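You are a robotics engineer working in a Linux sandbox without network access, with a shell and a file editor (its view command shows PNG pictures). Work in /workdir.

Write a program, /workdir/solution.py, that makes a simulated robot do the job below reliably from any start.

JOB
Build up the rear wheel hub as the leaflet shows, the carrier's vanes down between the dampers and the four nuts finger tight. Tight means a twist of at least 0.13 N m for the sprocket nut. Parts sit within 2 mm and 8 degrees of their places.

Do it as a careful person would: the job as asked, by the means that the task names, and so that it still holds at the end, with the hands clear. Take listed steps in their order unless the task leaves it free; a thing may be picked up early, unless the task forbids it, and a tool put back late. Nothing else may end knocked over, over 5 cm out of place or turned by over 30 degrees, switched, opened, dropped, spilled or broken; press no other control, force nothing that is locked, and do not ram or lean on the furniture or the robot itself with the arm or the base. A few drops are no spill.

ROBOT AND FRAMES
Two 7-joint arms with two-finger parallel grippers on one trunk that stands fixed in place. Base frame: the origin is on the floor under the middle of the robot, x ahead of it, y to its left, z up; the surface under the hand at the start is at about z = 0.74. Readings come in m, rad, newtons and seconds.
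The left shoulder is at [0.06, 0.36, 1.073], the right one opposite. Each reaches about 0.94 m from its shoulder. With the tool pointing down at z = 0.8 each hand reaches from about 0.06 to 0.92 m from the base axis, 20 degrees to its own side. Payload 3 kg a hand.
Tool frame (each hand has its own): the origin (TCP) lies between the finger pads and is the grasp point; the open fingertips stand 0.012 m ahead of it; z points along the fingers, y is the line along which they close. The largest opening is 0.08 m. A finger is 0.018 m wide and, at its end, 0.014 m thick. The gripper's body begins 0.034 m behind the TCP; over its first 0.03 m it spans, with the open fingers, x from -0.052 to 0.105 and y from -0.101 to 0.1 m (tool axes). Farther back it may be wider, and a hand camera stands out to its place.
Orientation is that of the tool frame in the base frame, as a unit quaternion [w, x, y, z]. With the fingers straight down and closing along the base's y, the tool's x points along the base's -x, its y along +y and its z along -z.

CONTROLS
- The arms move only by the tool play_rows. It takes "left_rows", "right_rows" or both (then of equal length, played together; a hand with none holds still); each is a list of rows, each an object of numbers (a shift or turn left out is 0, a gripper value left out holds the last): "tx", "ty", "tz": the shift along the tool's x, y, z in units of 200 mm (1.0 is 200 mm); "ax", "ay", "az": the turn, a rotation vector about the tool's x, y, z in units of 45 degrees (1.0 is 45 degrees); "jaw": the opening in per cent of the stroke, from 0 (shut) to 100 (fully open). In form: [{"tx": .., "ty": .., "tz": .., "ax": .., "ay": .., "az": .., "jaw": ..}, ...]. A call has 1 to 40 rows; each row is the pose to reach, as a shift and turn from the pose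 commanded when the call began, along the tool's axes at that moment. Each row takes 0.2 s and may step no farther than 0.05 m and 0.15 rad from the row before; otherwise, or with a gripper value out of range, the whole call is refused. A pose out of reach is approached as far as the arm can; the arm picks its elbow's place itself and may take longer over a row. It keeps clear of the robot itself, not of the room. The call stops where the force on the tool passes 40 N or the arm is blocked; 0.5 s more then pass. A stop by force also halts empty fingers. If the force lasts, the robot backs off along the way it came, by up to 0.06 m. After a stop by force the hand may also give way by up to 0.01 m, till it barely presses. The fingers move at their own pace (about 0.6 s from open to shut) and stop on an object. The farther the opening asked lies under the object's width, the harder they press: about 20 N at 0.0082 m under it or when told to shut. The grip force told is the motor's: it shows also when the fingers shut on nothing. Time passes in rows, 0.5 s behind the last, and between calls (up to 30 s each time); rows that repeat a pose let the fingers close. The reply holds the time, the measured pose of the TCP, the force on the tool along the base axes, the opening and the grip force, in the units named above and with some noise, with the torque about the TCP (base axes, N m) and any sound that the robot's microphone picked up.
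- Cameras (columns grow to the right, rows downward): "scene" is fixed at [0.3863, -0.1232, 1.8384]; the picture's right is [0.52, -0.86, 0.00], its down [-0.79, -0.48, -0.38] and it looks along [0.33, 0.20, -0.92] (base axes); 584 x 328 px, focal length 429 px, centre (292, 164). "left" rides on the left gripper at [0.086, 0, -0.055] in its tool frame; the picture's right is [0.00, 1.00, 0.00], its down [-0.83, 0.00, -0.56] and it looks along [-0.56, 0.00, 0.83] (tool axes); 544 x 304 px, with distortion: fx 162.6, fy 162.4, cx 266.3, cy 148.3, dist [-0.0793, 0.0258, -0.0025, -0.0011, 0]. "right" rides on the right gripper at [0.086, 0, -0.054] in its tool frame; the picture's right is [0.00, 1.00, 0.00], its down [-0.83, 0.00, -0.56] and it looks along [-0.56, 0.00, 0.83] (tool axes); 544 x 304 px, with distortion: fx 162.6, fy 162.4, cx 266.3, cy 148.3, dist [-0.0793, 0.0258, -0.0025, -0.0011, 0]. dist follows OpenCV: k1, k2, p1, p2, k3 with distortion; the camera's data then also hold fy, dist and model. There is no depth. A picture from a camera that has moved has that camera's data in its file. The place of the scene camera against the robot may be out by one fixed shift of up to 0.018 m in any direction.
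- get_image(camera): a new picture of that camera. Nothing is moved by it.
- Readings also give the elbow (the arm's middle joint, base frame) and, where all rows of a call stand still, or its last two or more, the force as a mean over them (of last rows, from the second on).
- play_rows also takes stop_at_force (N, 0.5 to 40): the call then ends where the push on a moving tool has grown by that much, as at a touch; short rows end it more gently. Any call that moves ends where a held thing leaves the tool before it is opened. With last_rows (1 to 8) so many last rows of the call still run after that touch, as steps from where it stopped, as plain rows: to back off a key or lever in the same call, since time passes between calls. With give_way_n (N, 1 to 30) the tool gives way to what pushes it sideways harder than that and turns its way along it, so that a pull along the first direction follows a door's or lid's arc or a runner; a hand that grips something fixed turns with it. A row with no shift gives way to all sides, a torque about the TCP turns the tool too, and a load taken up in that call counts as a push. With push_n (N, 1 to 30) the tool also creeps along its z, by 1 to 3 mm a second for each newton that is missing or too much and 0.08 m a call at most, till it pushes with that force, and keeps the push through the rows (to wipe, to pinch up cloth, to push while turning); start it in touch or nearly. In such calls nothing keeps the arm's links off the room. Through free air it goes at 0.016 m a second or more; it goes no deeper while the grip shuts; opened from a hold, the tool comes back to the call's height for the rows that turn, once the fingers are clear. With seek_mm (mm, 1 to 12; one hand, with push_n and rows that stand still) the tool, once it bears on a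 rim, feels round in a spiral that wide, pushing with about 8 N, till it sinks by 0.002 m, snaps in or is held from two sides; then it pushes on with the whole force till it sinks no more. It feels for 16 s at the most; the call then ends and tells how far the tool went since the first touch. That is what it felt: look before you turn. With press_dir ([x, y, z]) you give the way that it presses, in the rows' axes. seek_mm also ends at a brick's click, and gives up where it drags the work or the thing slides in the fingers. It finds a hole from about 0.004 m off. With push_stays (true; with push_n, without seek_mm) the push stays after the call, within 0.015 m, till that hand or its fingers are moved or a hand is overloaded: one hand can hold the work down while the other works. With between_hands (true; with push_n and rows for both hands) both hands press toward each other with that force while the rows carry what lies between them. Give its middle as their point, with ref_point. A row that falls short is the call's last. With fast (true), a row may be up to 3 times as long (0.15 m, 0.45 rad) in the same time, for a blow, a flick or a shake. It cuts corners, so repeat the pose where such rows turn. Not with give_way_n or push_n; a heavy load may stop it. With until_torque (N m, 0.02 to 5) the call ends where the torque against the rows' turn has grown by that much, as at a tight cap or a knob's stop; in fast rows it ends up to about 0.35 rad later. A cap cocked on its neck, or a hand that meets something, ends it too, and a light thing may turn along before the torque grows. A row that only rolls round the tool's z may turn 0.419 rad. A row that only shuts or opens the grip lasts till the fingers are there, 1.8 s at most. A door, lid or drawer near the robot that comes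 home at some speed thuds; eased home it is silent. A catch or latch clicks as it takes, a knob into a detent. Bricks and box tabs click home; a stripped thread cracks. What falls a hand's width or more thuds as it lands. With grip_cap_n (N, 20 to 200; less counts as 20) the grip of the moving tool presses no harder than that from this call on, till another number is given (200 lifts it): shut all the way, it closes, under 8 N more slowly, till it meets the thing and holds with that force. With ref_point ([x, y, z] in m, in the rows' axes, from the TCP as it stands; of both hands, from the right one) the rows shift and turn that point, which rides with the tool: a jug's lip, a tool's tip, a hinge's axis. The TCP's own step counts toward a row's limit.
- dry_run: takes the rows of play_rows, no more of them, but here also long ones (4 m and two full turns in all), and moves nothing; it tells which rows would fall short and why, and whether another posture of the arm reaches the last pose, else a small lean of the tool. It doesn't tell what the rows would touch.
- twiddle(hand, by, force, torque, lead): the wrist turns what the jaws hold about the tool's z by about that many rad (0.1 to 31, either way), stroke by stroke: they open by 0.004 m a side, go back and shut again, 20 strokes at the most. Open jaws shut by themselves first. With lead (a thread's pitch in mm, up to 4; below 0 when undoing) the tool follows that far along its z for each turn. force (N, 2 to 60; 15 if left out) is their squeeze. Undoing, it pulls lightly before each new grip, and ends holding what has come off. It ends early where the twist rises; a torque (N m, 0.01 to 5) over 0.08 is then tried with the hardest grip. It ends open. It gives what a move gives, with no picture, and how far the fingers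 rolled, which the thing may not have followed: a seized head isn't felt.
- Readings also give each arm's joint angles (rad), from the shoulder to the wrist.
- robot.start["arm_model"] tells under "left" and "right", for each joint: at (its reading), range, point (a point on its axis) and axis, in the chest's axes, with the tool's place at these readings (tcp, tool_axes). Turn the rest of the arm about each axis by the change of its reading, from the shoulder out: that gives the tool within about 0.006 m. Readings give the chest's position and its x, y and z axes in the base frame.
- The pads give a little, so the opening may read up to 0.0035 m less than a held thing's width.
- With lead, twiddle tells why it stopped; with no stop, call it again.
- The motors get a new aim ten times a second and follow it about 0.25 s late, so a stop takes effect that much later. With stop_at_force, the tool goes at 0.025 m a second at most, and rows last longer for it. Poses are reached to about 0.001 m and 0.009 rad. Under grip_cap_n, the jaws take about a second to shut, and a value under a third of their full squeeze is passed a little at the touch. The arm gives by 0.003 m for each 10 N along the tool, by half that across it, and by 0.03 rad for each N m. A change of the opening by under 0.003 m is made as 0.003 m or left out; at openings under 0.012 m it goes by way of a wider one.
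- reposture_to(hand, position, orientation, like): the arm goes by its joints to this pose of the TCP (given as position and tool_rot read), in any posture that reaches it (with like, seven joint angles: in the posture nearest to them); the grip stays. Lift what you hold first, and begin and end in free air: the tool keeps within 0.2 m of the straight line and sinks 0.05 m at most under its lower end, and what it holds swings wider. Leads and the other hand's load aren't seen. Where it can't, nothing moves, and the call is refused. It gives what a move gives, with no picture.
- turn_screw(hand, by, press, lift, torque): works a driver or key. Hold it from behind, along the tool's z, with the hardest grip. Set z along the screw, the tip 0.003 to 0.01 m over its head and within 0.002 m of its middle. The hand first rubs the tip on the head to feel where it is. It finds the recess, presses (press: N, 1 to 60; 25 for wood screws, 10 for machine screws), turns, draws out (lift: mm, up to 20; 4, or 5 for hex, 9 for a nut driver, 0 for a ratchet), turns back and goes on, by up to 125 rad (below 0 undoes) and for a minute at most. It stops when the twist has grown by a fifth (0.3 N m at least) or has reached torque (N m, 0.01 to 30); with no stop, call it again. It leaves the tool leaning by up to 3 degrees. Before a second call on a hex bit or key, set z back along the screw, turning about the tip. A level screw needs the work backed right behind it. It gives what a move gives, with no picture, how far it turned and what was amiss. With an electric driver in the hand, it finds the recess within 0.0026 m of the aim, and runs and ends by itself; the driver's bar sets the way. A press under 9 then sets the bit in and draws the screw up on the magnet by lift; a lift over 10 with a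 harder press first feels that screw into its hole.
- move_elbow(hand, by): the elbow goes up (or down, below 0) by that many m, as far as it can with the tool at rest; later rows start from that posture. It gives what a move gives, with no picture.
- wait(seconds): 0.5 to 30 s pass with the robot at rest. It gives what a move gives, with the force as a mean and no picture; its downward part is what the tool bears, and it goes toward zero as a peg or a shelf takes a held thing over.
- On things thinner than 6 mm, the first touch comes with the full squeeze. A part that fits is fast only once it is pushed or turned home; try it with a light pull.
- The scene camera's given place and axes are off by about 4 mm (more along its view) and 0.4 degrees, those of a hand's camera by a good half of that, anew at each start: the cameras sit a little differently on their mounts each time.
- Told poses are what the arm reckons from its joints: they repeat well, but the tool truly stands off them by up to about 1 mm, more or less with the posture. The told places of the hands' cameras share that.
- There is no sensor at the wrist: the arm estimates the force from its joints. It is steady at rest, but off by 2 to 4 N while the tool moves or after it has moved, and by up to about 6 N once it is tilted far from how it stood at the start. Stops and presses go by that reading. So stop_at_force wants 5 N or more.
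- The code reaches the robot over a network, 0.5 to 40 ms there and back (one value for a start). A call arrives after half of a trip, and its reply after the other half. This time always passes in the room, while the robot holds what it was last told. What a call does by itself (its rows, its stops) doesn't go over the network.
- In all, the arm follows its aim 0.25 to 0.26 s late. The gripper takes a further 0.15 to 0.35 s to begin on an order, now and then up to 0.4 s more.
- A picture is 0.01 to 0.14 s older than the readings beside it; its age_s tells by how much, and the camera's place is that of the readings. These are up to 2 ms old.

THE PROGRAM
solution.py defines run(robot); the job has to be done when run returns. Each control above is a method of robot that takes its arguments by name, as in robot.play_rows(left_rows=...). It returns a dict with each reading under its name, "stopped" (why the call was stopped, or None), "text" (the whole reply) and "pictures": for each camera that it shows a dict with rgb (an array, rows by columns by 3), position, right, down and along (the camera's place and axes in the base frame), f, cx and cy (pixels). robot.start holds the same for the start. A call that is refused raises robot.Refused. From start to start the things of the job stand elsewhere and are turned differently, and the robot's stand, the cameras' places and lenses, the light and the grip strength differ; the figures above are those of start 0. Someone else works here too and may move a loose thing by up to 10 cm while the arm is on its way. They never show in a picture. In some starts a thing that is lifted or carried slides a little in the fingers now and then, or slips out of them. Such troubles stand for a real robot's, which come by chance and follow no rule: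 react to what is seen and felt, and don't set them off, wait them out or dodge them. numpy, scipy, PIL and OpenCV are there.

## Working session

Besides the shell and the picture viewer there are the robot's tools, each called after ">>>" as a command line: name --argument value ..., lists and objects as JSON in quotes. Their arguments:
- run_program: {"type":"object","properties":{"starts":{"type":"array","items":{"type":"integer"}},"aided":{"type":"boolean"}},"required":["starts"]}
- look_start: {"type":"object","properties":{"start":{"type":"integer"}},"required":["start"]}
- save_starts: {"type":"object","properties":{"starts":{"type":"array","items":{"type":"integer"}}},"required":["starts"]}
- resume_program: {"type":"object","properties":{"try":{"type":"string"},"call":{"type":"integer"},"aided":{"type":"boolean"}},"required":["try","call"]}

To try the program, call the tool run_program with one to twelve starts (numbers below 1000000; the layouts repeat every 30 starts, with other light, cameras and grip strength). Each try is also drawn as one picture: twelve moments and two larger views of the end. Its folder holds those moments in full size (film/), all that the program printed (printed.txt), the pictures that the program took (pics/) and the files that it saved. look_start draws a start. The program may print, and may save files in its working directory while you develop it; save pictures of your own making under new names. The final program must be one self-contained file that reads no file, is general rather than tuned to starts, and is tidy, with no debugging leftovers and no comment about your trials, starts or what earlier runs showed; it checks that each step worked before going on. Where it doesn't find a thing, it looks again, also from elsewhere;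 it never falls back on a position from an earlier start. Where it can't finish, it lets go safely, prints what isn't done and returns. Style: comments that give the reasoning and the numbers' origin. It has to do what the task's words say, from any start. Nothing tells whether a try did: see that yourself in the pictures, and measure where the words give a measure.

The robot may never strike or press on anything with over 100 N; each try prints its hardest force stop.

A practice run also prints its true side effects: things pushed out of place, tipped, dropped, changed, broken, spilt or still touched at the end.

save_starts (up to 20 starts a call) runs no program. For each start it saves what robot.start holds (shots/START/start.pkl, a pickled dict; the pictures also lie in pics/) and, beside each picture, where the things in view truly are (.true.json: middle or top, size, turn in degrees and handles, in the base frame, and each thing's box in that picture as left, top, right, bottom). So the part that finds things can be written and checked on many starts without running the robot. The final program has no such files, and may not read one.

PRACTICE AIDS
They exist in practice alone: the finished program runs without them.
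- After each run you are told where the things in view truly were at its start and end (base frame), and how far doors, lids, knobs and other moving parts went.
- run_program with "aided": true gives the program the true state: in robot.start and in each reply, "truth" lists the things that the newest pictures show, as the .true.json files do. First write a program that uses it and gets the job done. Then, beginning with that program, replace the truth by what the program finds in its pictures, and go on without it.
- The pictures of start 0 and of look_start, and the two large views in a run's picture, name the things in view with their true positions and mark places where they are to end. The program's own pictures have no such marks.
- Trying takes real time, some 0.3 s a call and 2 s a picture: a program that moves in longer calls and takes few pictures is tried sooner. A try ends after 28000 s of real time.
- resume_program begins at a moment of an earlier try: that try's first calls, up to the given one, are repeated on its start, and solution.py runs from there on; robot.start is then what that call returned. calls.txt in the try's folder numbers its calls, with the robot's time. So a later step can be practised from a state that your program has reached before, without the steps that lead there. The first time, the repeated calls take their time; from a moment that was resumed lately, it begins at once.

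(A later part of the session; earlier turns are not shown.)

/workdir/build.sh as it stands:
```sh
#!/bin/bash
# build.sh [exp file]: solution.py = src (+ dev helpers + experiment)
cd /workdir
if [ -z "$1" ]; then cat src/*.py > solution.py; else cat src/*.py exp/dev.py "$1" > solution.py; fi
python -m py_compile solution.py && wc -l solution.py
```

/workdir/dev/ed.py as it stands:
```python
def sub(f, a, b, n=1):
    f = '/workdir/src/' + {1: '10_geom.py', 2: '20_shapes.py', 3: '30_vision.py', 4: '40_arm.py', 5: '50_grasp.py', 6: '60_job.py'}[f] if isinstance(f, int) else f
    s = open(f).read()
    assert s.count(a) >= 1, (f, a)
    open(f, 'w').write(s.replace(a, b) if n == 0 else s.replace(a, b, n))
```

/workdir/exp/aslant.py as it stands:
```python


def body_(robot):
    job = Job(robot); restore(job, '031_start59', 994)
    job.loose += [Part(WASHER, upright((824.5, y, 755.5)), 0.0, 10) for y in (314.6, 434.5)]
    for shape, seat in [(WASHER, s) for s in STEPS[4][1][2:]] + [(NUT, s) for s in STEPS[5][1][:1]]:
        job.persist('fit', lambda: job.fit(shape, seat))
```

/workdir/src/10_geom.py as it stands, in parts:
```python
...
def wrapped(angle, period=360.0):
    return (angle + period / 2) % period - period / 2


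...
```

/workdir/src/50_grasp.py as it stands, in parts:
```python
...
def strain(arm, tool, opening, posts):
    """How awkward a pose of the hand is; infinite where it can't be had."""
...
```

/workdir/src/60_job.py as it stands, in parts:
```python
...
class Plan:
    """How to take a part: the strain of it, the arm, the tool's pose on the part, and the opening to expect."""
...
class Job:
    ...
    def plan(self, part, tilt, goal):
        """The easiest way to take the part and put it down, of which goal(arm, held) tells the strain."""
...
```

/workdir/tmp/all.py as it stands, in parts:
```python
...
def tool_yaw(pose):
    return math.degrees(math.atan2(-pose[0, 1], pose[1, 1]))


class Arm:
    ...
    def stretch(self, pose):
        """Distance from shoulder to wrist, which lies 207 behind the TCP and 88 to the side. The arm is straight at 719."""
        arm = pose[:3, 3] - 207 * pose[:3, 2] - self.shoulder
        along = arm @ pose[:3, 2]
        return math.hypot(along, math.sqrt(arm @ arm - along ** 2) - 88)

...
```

```bash
cd /workdir && grep '>>>\|== fit\|examine\|see_load\|lower ->\|stop_at\|op [0-9.]*/[23]' runs/033_start59/trace.txt | cut -c1-135 | head -150 | awk '/>>> Trying.*14.0/{p=1} p||!/examine/{print}' | tail -75
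```

```text
   fit#360 washer examine [49, 50] [833.49 356.7  755.57] yaw -0.00 lean [-0.   -0.02] q 0.34
   fit#361 washer examine [49, 50] [834.63 354.83 748.04] yaw 0.00 lean [ 0.01 -0.02] q 0.91
   fit#362 washer examine [49, 50] [834.64 354.5  747.44] yaw 0.00 lean [0. 0.] q 0.88
  l c1127 t1443.2 n9 [835.5 355.1 766. ] y-75.0 err [ 0.9  0.3 11. ] F [-1.3  0.1 -0.4] op 38.2/0 {'stop_at_force': 7} stopped in row 7
  l c1128 t1444.3 n5 [835.2 355.3 766. ] y-75.0 err [ 0.6  0.5 11. ] F [-1.9  1.9  0.6] op 38.2/0 {'stop_at_force': 7} stopped in row 3
   lower -> 10.96
>>> Trying again to fit: the fingers met something by the washer
== fit washer [-54.   0.  26.] call 1130 real 126 loose hub0 bea0 dam0 car0 spr0 was4 nut4 col1
   fit#363 washer examine [51] [830.41 357.71 755.49] yaw -0.00 lean [-0.01  0.01] q 0.60
   fit#364 washer examine [51] [834.66 354.61 747.51] yaw -0.01 lean [-0.02  0.03] q 0.77
   fit#365 washer examine [51] [836.11 353.62 744.23] yaw -0.00 lean [-0.04  0.05] q 0.65
   fit#366 washer examine [51, 52] [830.47 357.79 755.43] yaw -0.01 lean [0.01 0.01] q 0.40
   fit#367 washer examine [51, 52] [834.51 354.62 747.74] yaw -0.02 lean [-0.06  0.07] q 0.81
   fit#368 washer examine [51, 52] [836.41 353.36 743.27] yaw -0.01 lean [-0.07  0.02] q 0.51
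  l c1135 t1454.2 n10 [834.  355.  762.9] y-30.1 err [-0.5  0.4  8.2] F [-0.4  1.2  0.4] op 38.2/0 {'stop_at_force': 7} stopped in row 
  l c1136 t1455.3 n4 [834.2 354.8 763. ] y-30.3 err [-0.3  0.2  8.3] F [0.2 1.1 0.7] op 38.2/0 {'stop_at_force': 7} stopped in row 3 (l
   lower -> 8.26
>>> Trying again to fit: the fingers met something by the washer
== fit washer [-54.   0.  26.] call 1138 real 135 loose hub0 bea0 dam0 car0 spr0 was4 nut4 col1
   fit#369 washer examine [53] [833.93 355.01 753.06] yaw -0.03 lean [ 0.01 -0.09] q 0.60
   fit#370 washer examine [53] [834.31 352.55 747.07] yaw -0.02 lean [0.   0.01] q 1.00
   fit#371 washer examine [53] [834.47 351.55 744.76] yaw -0.02 lean [-0.01  0.07] q 1.00
   fit#372 washer examine [53, 54] [834.16 353.8  749.66] yaw -0.02 lean [ 0.04 -0.12] q 1.00
   fit#373 washer examine [53, 54] [834.29 353.12 748.61] yaw -0.02 lean [ 0.03 -0.05] q 1.00
   fit#374 washer examine [53, 54] [834.34 352.84 748.13] yaw -0.02 lean [ 0.02 -0.02] q 1.00
  l c1143 t1464.6 n9 [834.8 353.6 766.4] y-75.0 err [ 0.6 -0.2  9.7] F [-0.6  2.1  1.3] op 38.2/0 {'stop_at_force': 7} stopped in row 6
  l c1144 t1465.7 n5 [835.  353.6 766.3] y-75.0 err [ 0.8 -0.2  9.6] F [0.6 2.2 0.8] op 38.2/0 {'stop_at_force': 7} stopped in row 3 (l
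   lower -> 9.64
>>> Trying again to fit: the fingers met something by the washer
== fit washer [-54.   0.  26.] call 1146 real 143 loose hub0 bea0 dam0 car0 spr0 was4 nut4 col1
   fit#375 washer examine [55] [831.29 356.68 754.8 ] yaw -0.03 lean [0.03 0.  ] q 0.69
   fit#376 washer examine [55] [836.02 353.14 747.54] yaw -0.03 lean [-0.04  0.01] q 0.83
   fit#377 washer examine [55] [837.52 352.07 744.81] yaw -0.03 lean [-0.1   0.07] q 0.73
   fit#378 washer examine [55, 56] [831.35 356.64 754.67] yaw -0.03 lean [0.03 0.  ] q 0.39
   fit#379 washer examine [55, 56] [835.92 353.14 747.66] yaw -0.03 lean [-0.04  0.01] q 0.80
   fit#380 washer examine [55, 56] [838.32 351.27 742.82] yaw -0.04 lean [-0.09  0.07] q 0.52
  l c1151 t1476.2 n10 [836.  353.5 762.5] y-30.2 err [0.1 0.4 7.8] F [-1.   1.7 -0.1] op 37.8/0 {'stop_at_force': 7} stopped in row 9 (
  l c1152 t1477.2 n4 [835.7 353.8 762.5] y-30.0 err [-0.2  0.7  7.8] F [-0.9  1.6  0.4] op 37.8/0 {'stop_at_force': 7} stopped in row 3
   lower -> 7.84
>>> Trying again to fit: the fingers met something by the washer
== fit washer [-54.   0.  26.] call 1154 real 151 loose hub0 bea0 dam0 car0 spr0 was4 nut4 col1
   fit#398 washer examine [59] [835.72 353.08 753.01] yaw -0.03 lean [ 0.02 -0.09] q 0.63
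   fit#399 washer examine [59] [836.17 350.59 747.25] yaw -0.03 lean [0.   0.01] q 1.00
   fit#400 washer examine [59] [836.33 349.61 744.91] yaw -0.03 lean [-0.01  0.08] q 1.00
   fit#401 washer examine [59, 60] [836.08 351.74 749.32] yaw -0.03 lean [ 0.04 -0.07] q 0.93
   fit#402 washer examine [59, 60] [836.22 350.98 748.23] yaw -0.03 lean [ 0.01 -0.01] q 0.99
   fit#403 washer examine [59, 60] [836.28 350.72 747.8 ] yaw -0.02 lean [0.01 0.02] q 0.99
  l c1163 t1492.0 n9 [837.2 351.3 766. ] y-75.0 err [ 1.   0.3 10.8] F [-0.6  1.   0. ] op 37.8/0 {'stop_at_force': 7} stopped in row 7
  l c1164 t1493.1 n5 [837.2 351.  765.8] y-74.9 err [ 1.   0.  10.6] F [ 0.   1.4 -0.6] op 37.8/0 {'stop_at_force': 7} stopped in row 3
   lower -> 10.57
>>> Trying again to fit: the fingers met something by the washer
== fit washer [-54.   0.  26.] call 1166 real 164 loose hub0 bea0 dam0 car0 spr0 was5 nut4 col1
   fit#440 washer examine [65] [835.78 346.95 755.48] yaw 0.01 lean [ 0.01 -0.01] q 0.83
   fit#441 washer examine [65] [839.   350.06 746.99] yaw 0.01 lean [ 0.   -0.01] q 0.88
   fit#442 washer examine [65] [839.84 351.01 744.13] yaw 0.01 lean [-0.04 -0.04] q 0.85
   fit#443 washer examine [65, 66] [836.46 347.42 753.05] yaw 0.00 lean [-0.05 -0.05] q 0.57
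   fit#444 washer examine [65, 66] [838.87 349.99 747.29] yaw 0.01 lean [ 0.   -0.04] q 0.77
   fit#445 washer examine [65, 66] [839.84 350.84 744.5 ] yaw 0.00 lean [-0.05 -0.05] q 0.63
  l c1179 t1514.8 n10 [839.3 349.8 766.5] y60.1 err [ 0.4 -0.2 12.2] F [0.9 1.3 1.1] op 37.8/0 {'stop_at_force': 7} stopped in row 7 (l
  l c1180 t1515.9 n5 [839.6 349.8 766.4] y60.0 err [ 0.7 -0.2 12.1] F [0.4 2.  0.1] op 37.8/0 {'stop_at_force': 7} stopped in row 3 (le
   lower -> 12.11
>>> Trying again to fit: the fingers met something by the washer
== fit washer [-54.   0.  26.] call 1182 real 181 loose hub0 bea0 dam0 car0 spr0 was5 nut4 col1
   fit#500 washer examine [73] [835.56 346.61 755.5 ] yaw 0.00 lean [-0.01 -0.02] q 0.77
   fit#501 washer examine [73] [839.1  350.38 746.89] yaw 0.00 lean [-0. -0.] q 0.79
   fit#502 washer examine [73] [840.11 351.68 743.82] yaw 0.00 lean [-0.04 -0.03] q 0.73
   fit#503 washer examine [73, 74] [836.17 347.11 753.45] yaw 0.00 lean [-0.04 -0.05] q 0.58
   fit#504 washer examine [73, 74] [838.94 350.35 747.03] yaw 0.00 lean [-0.03 -0.05] q 0.69
   fit#505 washer examine [73, 74] [840.48 351.86 742.5 ] yaw 0.01 lean [-0.04 -0.05] q 0.58
  l c1199 t1545.8 n10 [839.7 349.9 766.1] y60.1 err [ 0.8 -0.4 12.1] F [0.1 0.6 1. ] op 38.2/0 {'stop_at_force': 7} stopped in row 8 (l
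  l c1200 t1546.9 n5 [839.7 350.  766. ] y60.0 err [ 0.8 -0.3 12. ] F [-0.6  0.1  1. ] op 38.2/0 {'stop_at_force': 7} stopped in row 3 
   lower -> 11.97
>>> Trying again to fit: the fingers met something by the washer
>>> Traceback (most recent call last):
>>> real 204 s, sim 1550 s, 1202 calls, 75 looks
```

```bash
cd /workdir/dev && python - <<'EOF'
from ed import sub
sub(6, '''    """How to take a part: the strain of it, the arm, the tool's pose on the part, and the opening to expect."""
    cost: float
    part: Part
    arm: Arm = None
    grasp: np.ndarray = None
    width: float = None
''', '''    """How to take a part: the strain of it, the arm, the tool's pose on the part, and the openings before and after."""
    cost: float
    part: Part
    arm: Arm = None
    grasp: np.ndarray = None
    wide: float = None
    width: float = None
''')
sub(6, '''                bad = sum(abs(wrapped(tool_yaw(tool) - yaw, 180)) < 35 for yaw in part.blocked)
                cost = strain(arm, tool, handling.wide, posts) + 20 * bad + arm.stretch(tool) / 200
                options.append(Plan(cost, part, arm, grasp, width))
''', '''                # A part that gives trouble may lie in a tight place: the fingers then open less, and try other ways round.
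                wide = width + 6 if part.misses > 1 else handling.wide
                tried = sum(math.exp(-abs(wrapped(tool_yaw(tool) - yaw, 180)) / 15) for yaw in part.blocked)
                cost = strain(arm, tool, wide, posts) + 30 * tried + arm.stretch(tool) / 200
                options.append(Plan(cost, part, arm, grasp, wide, width))
''')
sub(6, "@ part.pose @ grasp, jaw=handling.wide, rest=2)", "@ part.pose @ grasp, jaw=plan.wide, rest=2)")
sub(6, "tries=16", "tries=24")
EOF
cd /workdir; ./build.sh exp/aslant.py
```

```text
1446 solution.py
```

>>> resume_program --try "031_start59" --call 994

```text
start 59: the program ran to its end; ended at 2196 s after 503 calls; force stops 0; side effects: cd washer1 on the floor; picture: runs/034_start59/film.png
truly, at the start (base frame, m): rear wheel hub middle [0.836, 0.055, 0.803], turned -86.0 degrees; wheel bearing middle [0.622, -0.268, 0.751], turned 10.0 degrees; rubber damper middle [0.633, 0.458, 0.756], turned -122.0 degrees; rubber damper middle [0.627, 0.379, 0.756], turned -6.0 degrees; rubber damper middle [0.627, 0.311, 0.756], turned 7.0 degrees; rubber damper middle [0.627, 0.243, 0.756], turned -2.0 degrees; rubber damper middle [0.695, 0.447, 0.756], turned 0.0 degrees; rubber damper middle [0.686, 0.395, 0.756], turned 85.0 degrees; rubber damper middle [0.695, 0.311, 0.756], turned 7.0 degrees; rubber damper middle [0.695, 0.243, 0.756], turned -2.0 degrees; sprocket carrier middle [0.656, -0.136, 0.767], turned -90.0 degrees; gold sprocket middle [0.786, -0.267, 0.767], turned -90.0 degrees; steel washer middle [0.825, 0.435, 0.753], turned -90.0 degrees; steel washer middle [0.825, 0.375, 0.753], turned -90.0 degrees; steel washer middle [0.825, 0.315, 0.753], turned -90.0 degrees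; steel washer middle [0.825, 0.255, 0.753], turned -90.0 degrees
truly, at the end (base frame, m): rear wheel hub middle [0.643, 0.055, 0.803], turned -86.0 degrees; rubber damper middle [0.623, 0.095, 0.804], turned 117.0 degrees; rubber damper middle [0.601, 0.068, 0.804], turned 161.0 degrees; sprocket carrier middle [0.642, 0.055, 0.823], turned -87.0 degrees; gold sprocket middle [0.642, 0.055, 0.827], turned -87.0 degrees; steel washer middle [0.639, 0.109, 0.831], turned -115.0 degrees; steel washer middle [0.696, 0.058, 0.831], turned -116.0 degrees; steel washer middle [0.831, 0.254, 0.752], turned -86.0 degrees; blue axle collar middle [0.82, -0.11, 0.751], turned -90.0 degrees; sprocket nut middle [0.762, 0.435, 0.749], turned -90.0 degrees; sprocket nut middle [0.762, 0.375, 0.749], turned -90.0 degrees; sprocket nut middle [0.762, 0.315, 0.749], turned -90.0 degrees; sprocket nut middle [0.762, 0.255, 0.749], turned -90.0 degrees; beige sprocket tray middle [0.73, -0.21, 0.755], turned -90.0 degrees; green damper tray middle [0.724, 0.345, 0.747], turned -90.0 degrees; rear hub leaflet middle [1.053, 0.079, 0.873], turned -92.0 degrees
Trying again to fit: the washer is not where it was
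Trying again to fit: the washer is not where it was
Trying again to fit: the washer is not where it was
Trying again to fit: the washer is not where it was
Trying again to fit: the washer has slipped
Trying again to fit: the washer is not where it was
Trying again to fit: the washer is not where it was
Trying again to fit: the washer is not where it was
Trying again to fit: the washer is not where it was
Trying again to fit: the washer is not where it was
Trying again to fit: the washer is not where it was
Trying again to fit: the washer is not where it was
Trying again to fit: the washer is not where it was
Trying again to fit: the washer is not where it was
Trying again to fit: the washer is not where it was
Trying again to fit: the washer is not where it was
Trying again to fit: the washer is not where it was
Trying again to fit: the washer is not where it was
Trying again to fit: the washer is out of reach
Trying again to fit: the washer is not where it was
Trying again to fit: the washer is not where it was
Trying again to fit: the washer is not where it was
Trying again to fit: the washer is not where it was
Trying again to fit: the washer is not where it was
Traceback (most recent call last):
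  File "solution.py", line 1434, in run
    globals().get('body_', _run)(robot)
    ~~~~~~~~~~~~~~~~~~~~~~~~~~~~^^^^^^^
  File "solution.py", line 1446, in body_
    job.persist('fit', lambda: job.fit(shape, seat))
    ~~~~~~~~~~~^^^^^^^^^^^^^^^^^^^^^^^^^^^^^^^^^^^^^
  File "solution.py", line 1334, in persist
    raise Stuck(f'could not {what}')
<run_path>.Stuck: could not fit

real 595 s, sim 2196 s, 1497 calls, 174 looks
```

```bash
cd /workdir && n=$(grep -n 'has slipped' runs/034_start59/trace.txt | head -1 | cut -d: -f1); sed -n "$((n-48)),$((n+4))p" runs/034_start59/trace.txt | cut -c1-175; grep '>>>\|examine' runs/034_start59/trace.txt | awk '/examine/{n++; if (n%3!=1) next; print}' | cut -c1-100 | tail -22
```

```text
 look 16 look_from call 1042
   fit#113 washer find [16] [763.56 256.48 755.99] yaw 0.00 lean [-0.01 -0.01] q 0.46
   fit#118 washer find [16] [817.4  373.98 755.8 ] yaw 0.00 lean [-0.01 -0.01] q 0.43
   fit#119 washer find [16] [816.63 258.19 754.9 ] yaw -0.00 lean [0.03 0.  ] q 0.42
  l c1043 t1332.8 n10 [790.1 100.2 902.1] y-0.0 err [0.1 0.2 0.1] F [-1.6  2.4  0.4] op 80.0/0   
 look 17 look_from call 1044
   fit#120 washer find [17] [ 819.31 -115.54  755.16] yaw -0.01 lean [-0.03 -0.02] q 0.60
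   fit#125 washer find [17] [821.72 247.77 755.64] yaw -0.00 lean [-0.01  0.01] q 0.46
   fit#126 washer find [17] [823.51 367.79 755.49] yaw 0.00 lean [-0.01  0.03] q 0.42
   fit#127 washer find [17] [813.09 -98.41 755.52] yaw 0.00 lean [ 0.   -0.03] q 0.42
  l c1045 t1337.0 n13 [853.1 345.6 807.9] y-44.9 err [ 0.  -0.2 -0.3] F [1.  0.9 0.4] op 80.0/0   
 look 18 take call 1046
   fit#129 washer examine [18] [828.13 373.13 754.91] yaw 0.00 lean [ 0.02 -0.02] q 0.46
   fit#130 washer examine [18] [829.99 370.77 747.2 ] yaw 0.01 lean [0.01 0.  ] q 0.58
   fit#131 washer examine [18] [831.21 369.51 743.47] yaw 0.00 lean [-0.    0.02] q 0.48
  l c1047 t1338.5 n4 [830.  370.7 779.1] y-44.9 err [ 0.  -0.1 -0.1] F [ 1.6  0.9 -0.7] op 27.7/0   
 look 19 take call 1048
   fit#132 washer examine [18, 19] [827.72 373.02 754.53] yaw 0.02 lean [ 0.06 -0.04] q 0.40
   fit#133 washer examine [18, 19] [830.24 370.87 746.88] yaw 0.01 lean [0.03 0.  ] q 0.42
   fit#134 washer examine [18, 19] [831.32 369.81 743.82] yaw 0.01 lean [0.02 0.02] q 0.29
  l c1049 t1341.5 n10 [830.  370.3 756.5] y-44.9 err [-0.2 -0.6  2.6] F [0.3 1.4 0.6] op 27.7/0 {'stop_at_force': 7} stopped in row 10 (left hand): the force on the tool chang
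  l c1050 t1342.5 n2 [831.1 371.1 756. ] y-44.9 err [0.9 0.2 2.1] F [-1.4  1.8  2.8] op 27.3/0 {'stop_at_force': 7}  
   lower -> 2.12
  l c1051 t1343.4 n2 [831.1 371.1 756. ] y-44.9 err [ 0.1  0.  -0.3] F [-1.8  1.7  2.7] op 27.3/0   
  l c1052 t1344.5 n1 [831.5 371.  756. ] y-44.9 err [ 0.5 -0.1 -0.3] F [-0.7  1.3  2.2] op 20.3/34   
 look 20 take call 1053
   fit#135 washer see_load [20] [-0.19 -0.07 -0.13] yaw 45.00 lean [-0.05 -0.02] q 0.12
  l c1054 t1345.7 n3 [830.4 371.2 780. ] y-44.9 err [-0.6  0.1 -1.3] F [ 0.7  0.1 -1.5] op 20.3/33   
  l c1055 t1347.2 n5 [829.7 371.1 925.7] y-44.9 err [-1.3  0.  -1.8] F [-0.4  1.4 -1.6] op 20.3/33   
  l c1056 t1350.9 n16 [587.8  50.9 925.6] y-25.5 err [-1.5  0.5 -1.9] F [0.  2.2 0. ] op 20.3/33   
 look 21 sight call 1057
   fit#136 washer see_load [21] [-0.    0.    1.63] yaw 45.00 lean [0.12 0.15] q 0.20
   fit#137 sprocket see_hub [21] [643.11  54.98 830.3 ] yaw 4.38 lean [-0.07  0.03] q 0.91
  l c1058 t1352.2 n3 [590.6  50.6 865.1] y-25.5 err [ 0.7  0.1 -0.2] F [ 0.   2.  -0.5] op 20.3/33   
 look 22 sight call 1059
   fit#138 washer see_load [22] [-0.  -0.   1.8] yaw 45.00 lean [-0.17 -0.24] q 0.17
   fit#139 sprocket see_hub [22] [643.14  55.3  830.34] yaw 4.49 lean [-0.16 -0.04] q 0.91
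  l c1060 t1353.3 n2 [590.6  50.4 860.1] y-25.5 err [ 0.6 -0.3 -0.2] F [0.2 1.7 0.3] op 20.3/32   
  l c1061 t1354.0 n1 [589.6  51.2 860.1] y-25.5 err [-0.   0.3 -0.4] F [0.  1.  1.4] op 20.3/33   
  l c1062 t1354.9 n1 [589.7  51.1 860.6] y-25.5 err [-0.3  0.6 -0.1] F [-0.1  1.5  0.3] op 20.3/33   
  l c1063 t1355.6 n1 [590.4  50.5 860. ] y-25.5 err [ 0.1  0.4 -0.4] F [0.2 1.3 0.3] op 20.3/33   
  l c1064 t1357.9 n7 [590.5  50.7 850.7] y-25.5 err [ 0.5 -0.   1.4] F [0.1 1.8 1.2] op 11.3/33 {'stop_at_force': 7} stopped in row 7 (left hand): the force on the tool change
   lower -> 1.39
  l c1065 t1358.8 n2 [590.5  50.6 850.6] y-25.5 err [ 0.5 -0.1  2.5] F [-1.5  2.4  4.5] op 11.3/34 {'stop_at_force': 7}  
   lower -> 2.49
  l c1066 t1359.9 n3 [590.4  50.9 859. ] y-25.4 err [-0.   0.3 -6.3] F [ 4.5 -0.3 -5.5] op 9.0/33   
  l c1067 t1360.8 n2 [589.8  51.7 861.7] y-25.4 err [-0.2  1.  -3.6] F [  4.7  -0.2 -17.5] op 9.0/33   ['heard: thud, thud, thud']
 look 23 sight call 1068
>>> Trying again to fit: the washer has slipped
  l c1069 t1362.8 n1 [589.6  51.4 861.1] y-25.4 err [-0.4  0.6 -4.1] F [ 1.1  1.  -0.9] op 18.7/0   ['heard: thud, thud, thud']
  l c1070 t1363.9 n3 [589.7  50.4 907.4] y-25.4 err [-0.3 -0.4  4.9] F [ 0.2  1.1 -0.6] op 18.7/0   
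== fit washer [-54.   0.  26.] call 1070 real 77 loose hub0 bea0 dam0 car0 spr0 was3 nut4 col1
  l c1071 t1365.8 n7 [620.1  51.6 905.7] y0.1 err [0.1 0.2 3.7] F [ 0.6  0.9 -0.5] op 79.6/0   
   fit#81 washer examine [11, 12] [827.78 373.77 755.08] yaw 0.01 lean [0.05 0.04] q 0.40
   fit#129 washer examine [18] [828.13 373.13 754.91] yaw 0.00 lean [ 0.02 -0.02] q 0.46
   fit#132 washer examine [18, 19] [827.72 373.02 754.53] yaw 0.02 lean [ 0.06 -0.04] q 0.40
   fit#167 washer examine [27] [824.78 311.67 755.59] yaw -0.00 lean [-0.   -0.01] q 0.37
   fit#197 washer examine [31] [855.78 208.48 755.34] yaw 0.00 lean [ 0.01 -0.  ] q 0.23
   fit#218 washer examine [34] [586.77 213.76 755.53] yaw -0.00 lean [0.   0.01] q 0.23
   fit#266 washer examine [40] [822.   372.66 755.36] yaw 0.00 lean [-0.   -0.01] q 0.27
   fit#332 washer examine [48] [859.05 210.9  755.42] yaw 0.00 lean [0.01 0.01] q 0.19
   fit#416 washer examine [58] [854.52 208.94 755.49] yaw 0.00 lean [ 0. -0.] q 0.19
   fit#500 washer examine [68] [ 732.75 -565.9   755.38] yaw -0.01 lean [-0.01  0.01] q 0.19
   fit#539 washer examine [73] [590.43 -72.85 755.36] yaw -0.00 lean [-0.   -0.01] q 0.29
   fit#623 washer examine [83] [ 743.15 -544.65  755.1 ] yaw 0.00 lean [0.   0.01] q 0.15
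   fit#716 washer examine [94] [ 777.48 -542.37  755.44] yaw -0.00 lean [-0.01 -0.01] q 0.15
   fit#779 washer examine [102] [ 823.26 -110.72  754.97] yaw 0.00 lean [0.05 0.  ] q 0.46
   fit#863 washer examine [112] [ 804.34 -540.26  755.4 ] yaw 0.00 lean [-0.   -0.01] q 0.17
   fit#936 washer examine [121] [822.06 373.95 755.44] yaw -0.00 lean [0. 0.] q 0.48
   fit#1047 washer examine [134] [ 830.95 -541.61  755.3 ] yaw -0.00 lean [-0.  0.] q 0.08
   fit#1138 washer examine [145] [ 834.34 -556.15  755.41] yaw -0.00 lean [-0.02  0.01] q 0.12
   fit#1194 washer examine [152] [822.73 311.87 755.35] yaw 0.00 lean [ 0.01 -0.  ] q 0.19
   fit#1287 washer examine [163] [824.37 253.33 754.97] yaw 0.00 lean [ 0.03 -0.02] q 0.35
   fit#1290 washer examine [163, 164] [824.39 253.21 754.73] yaw -0.00 lean [ 0.04 -0.04] q 0.29
   fit#1356 washer examine [172] [ 823.09 -107.46  755.04] yaw 0.00 lean [0.02 0.02] q 0.48
```

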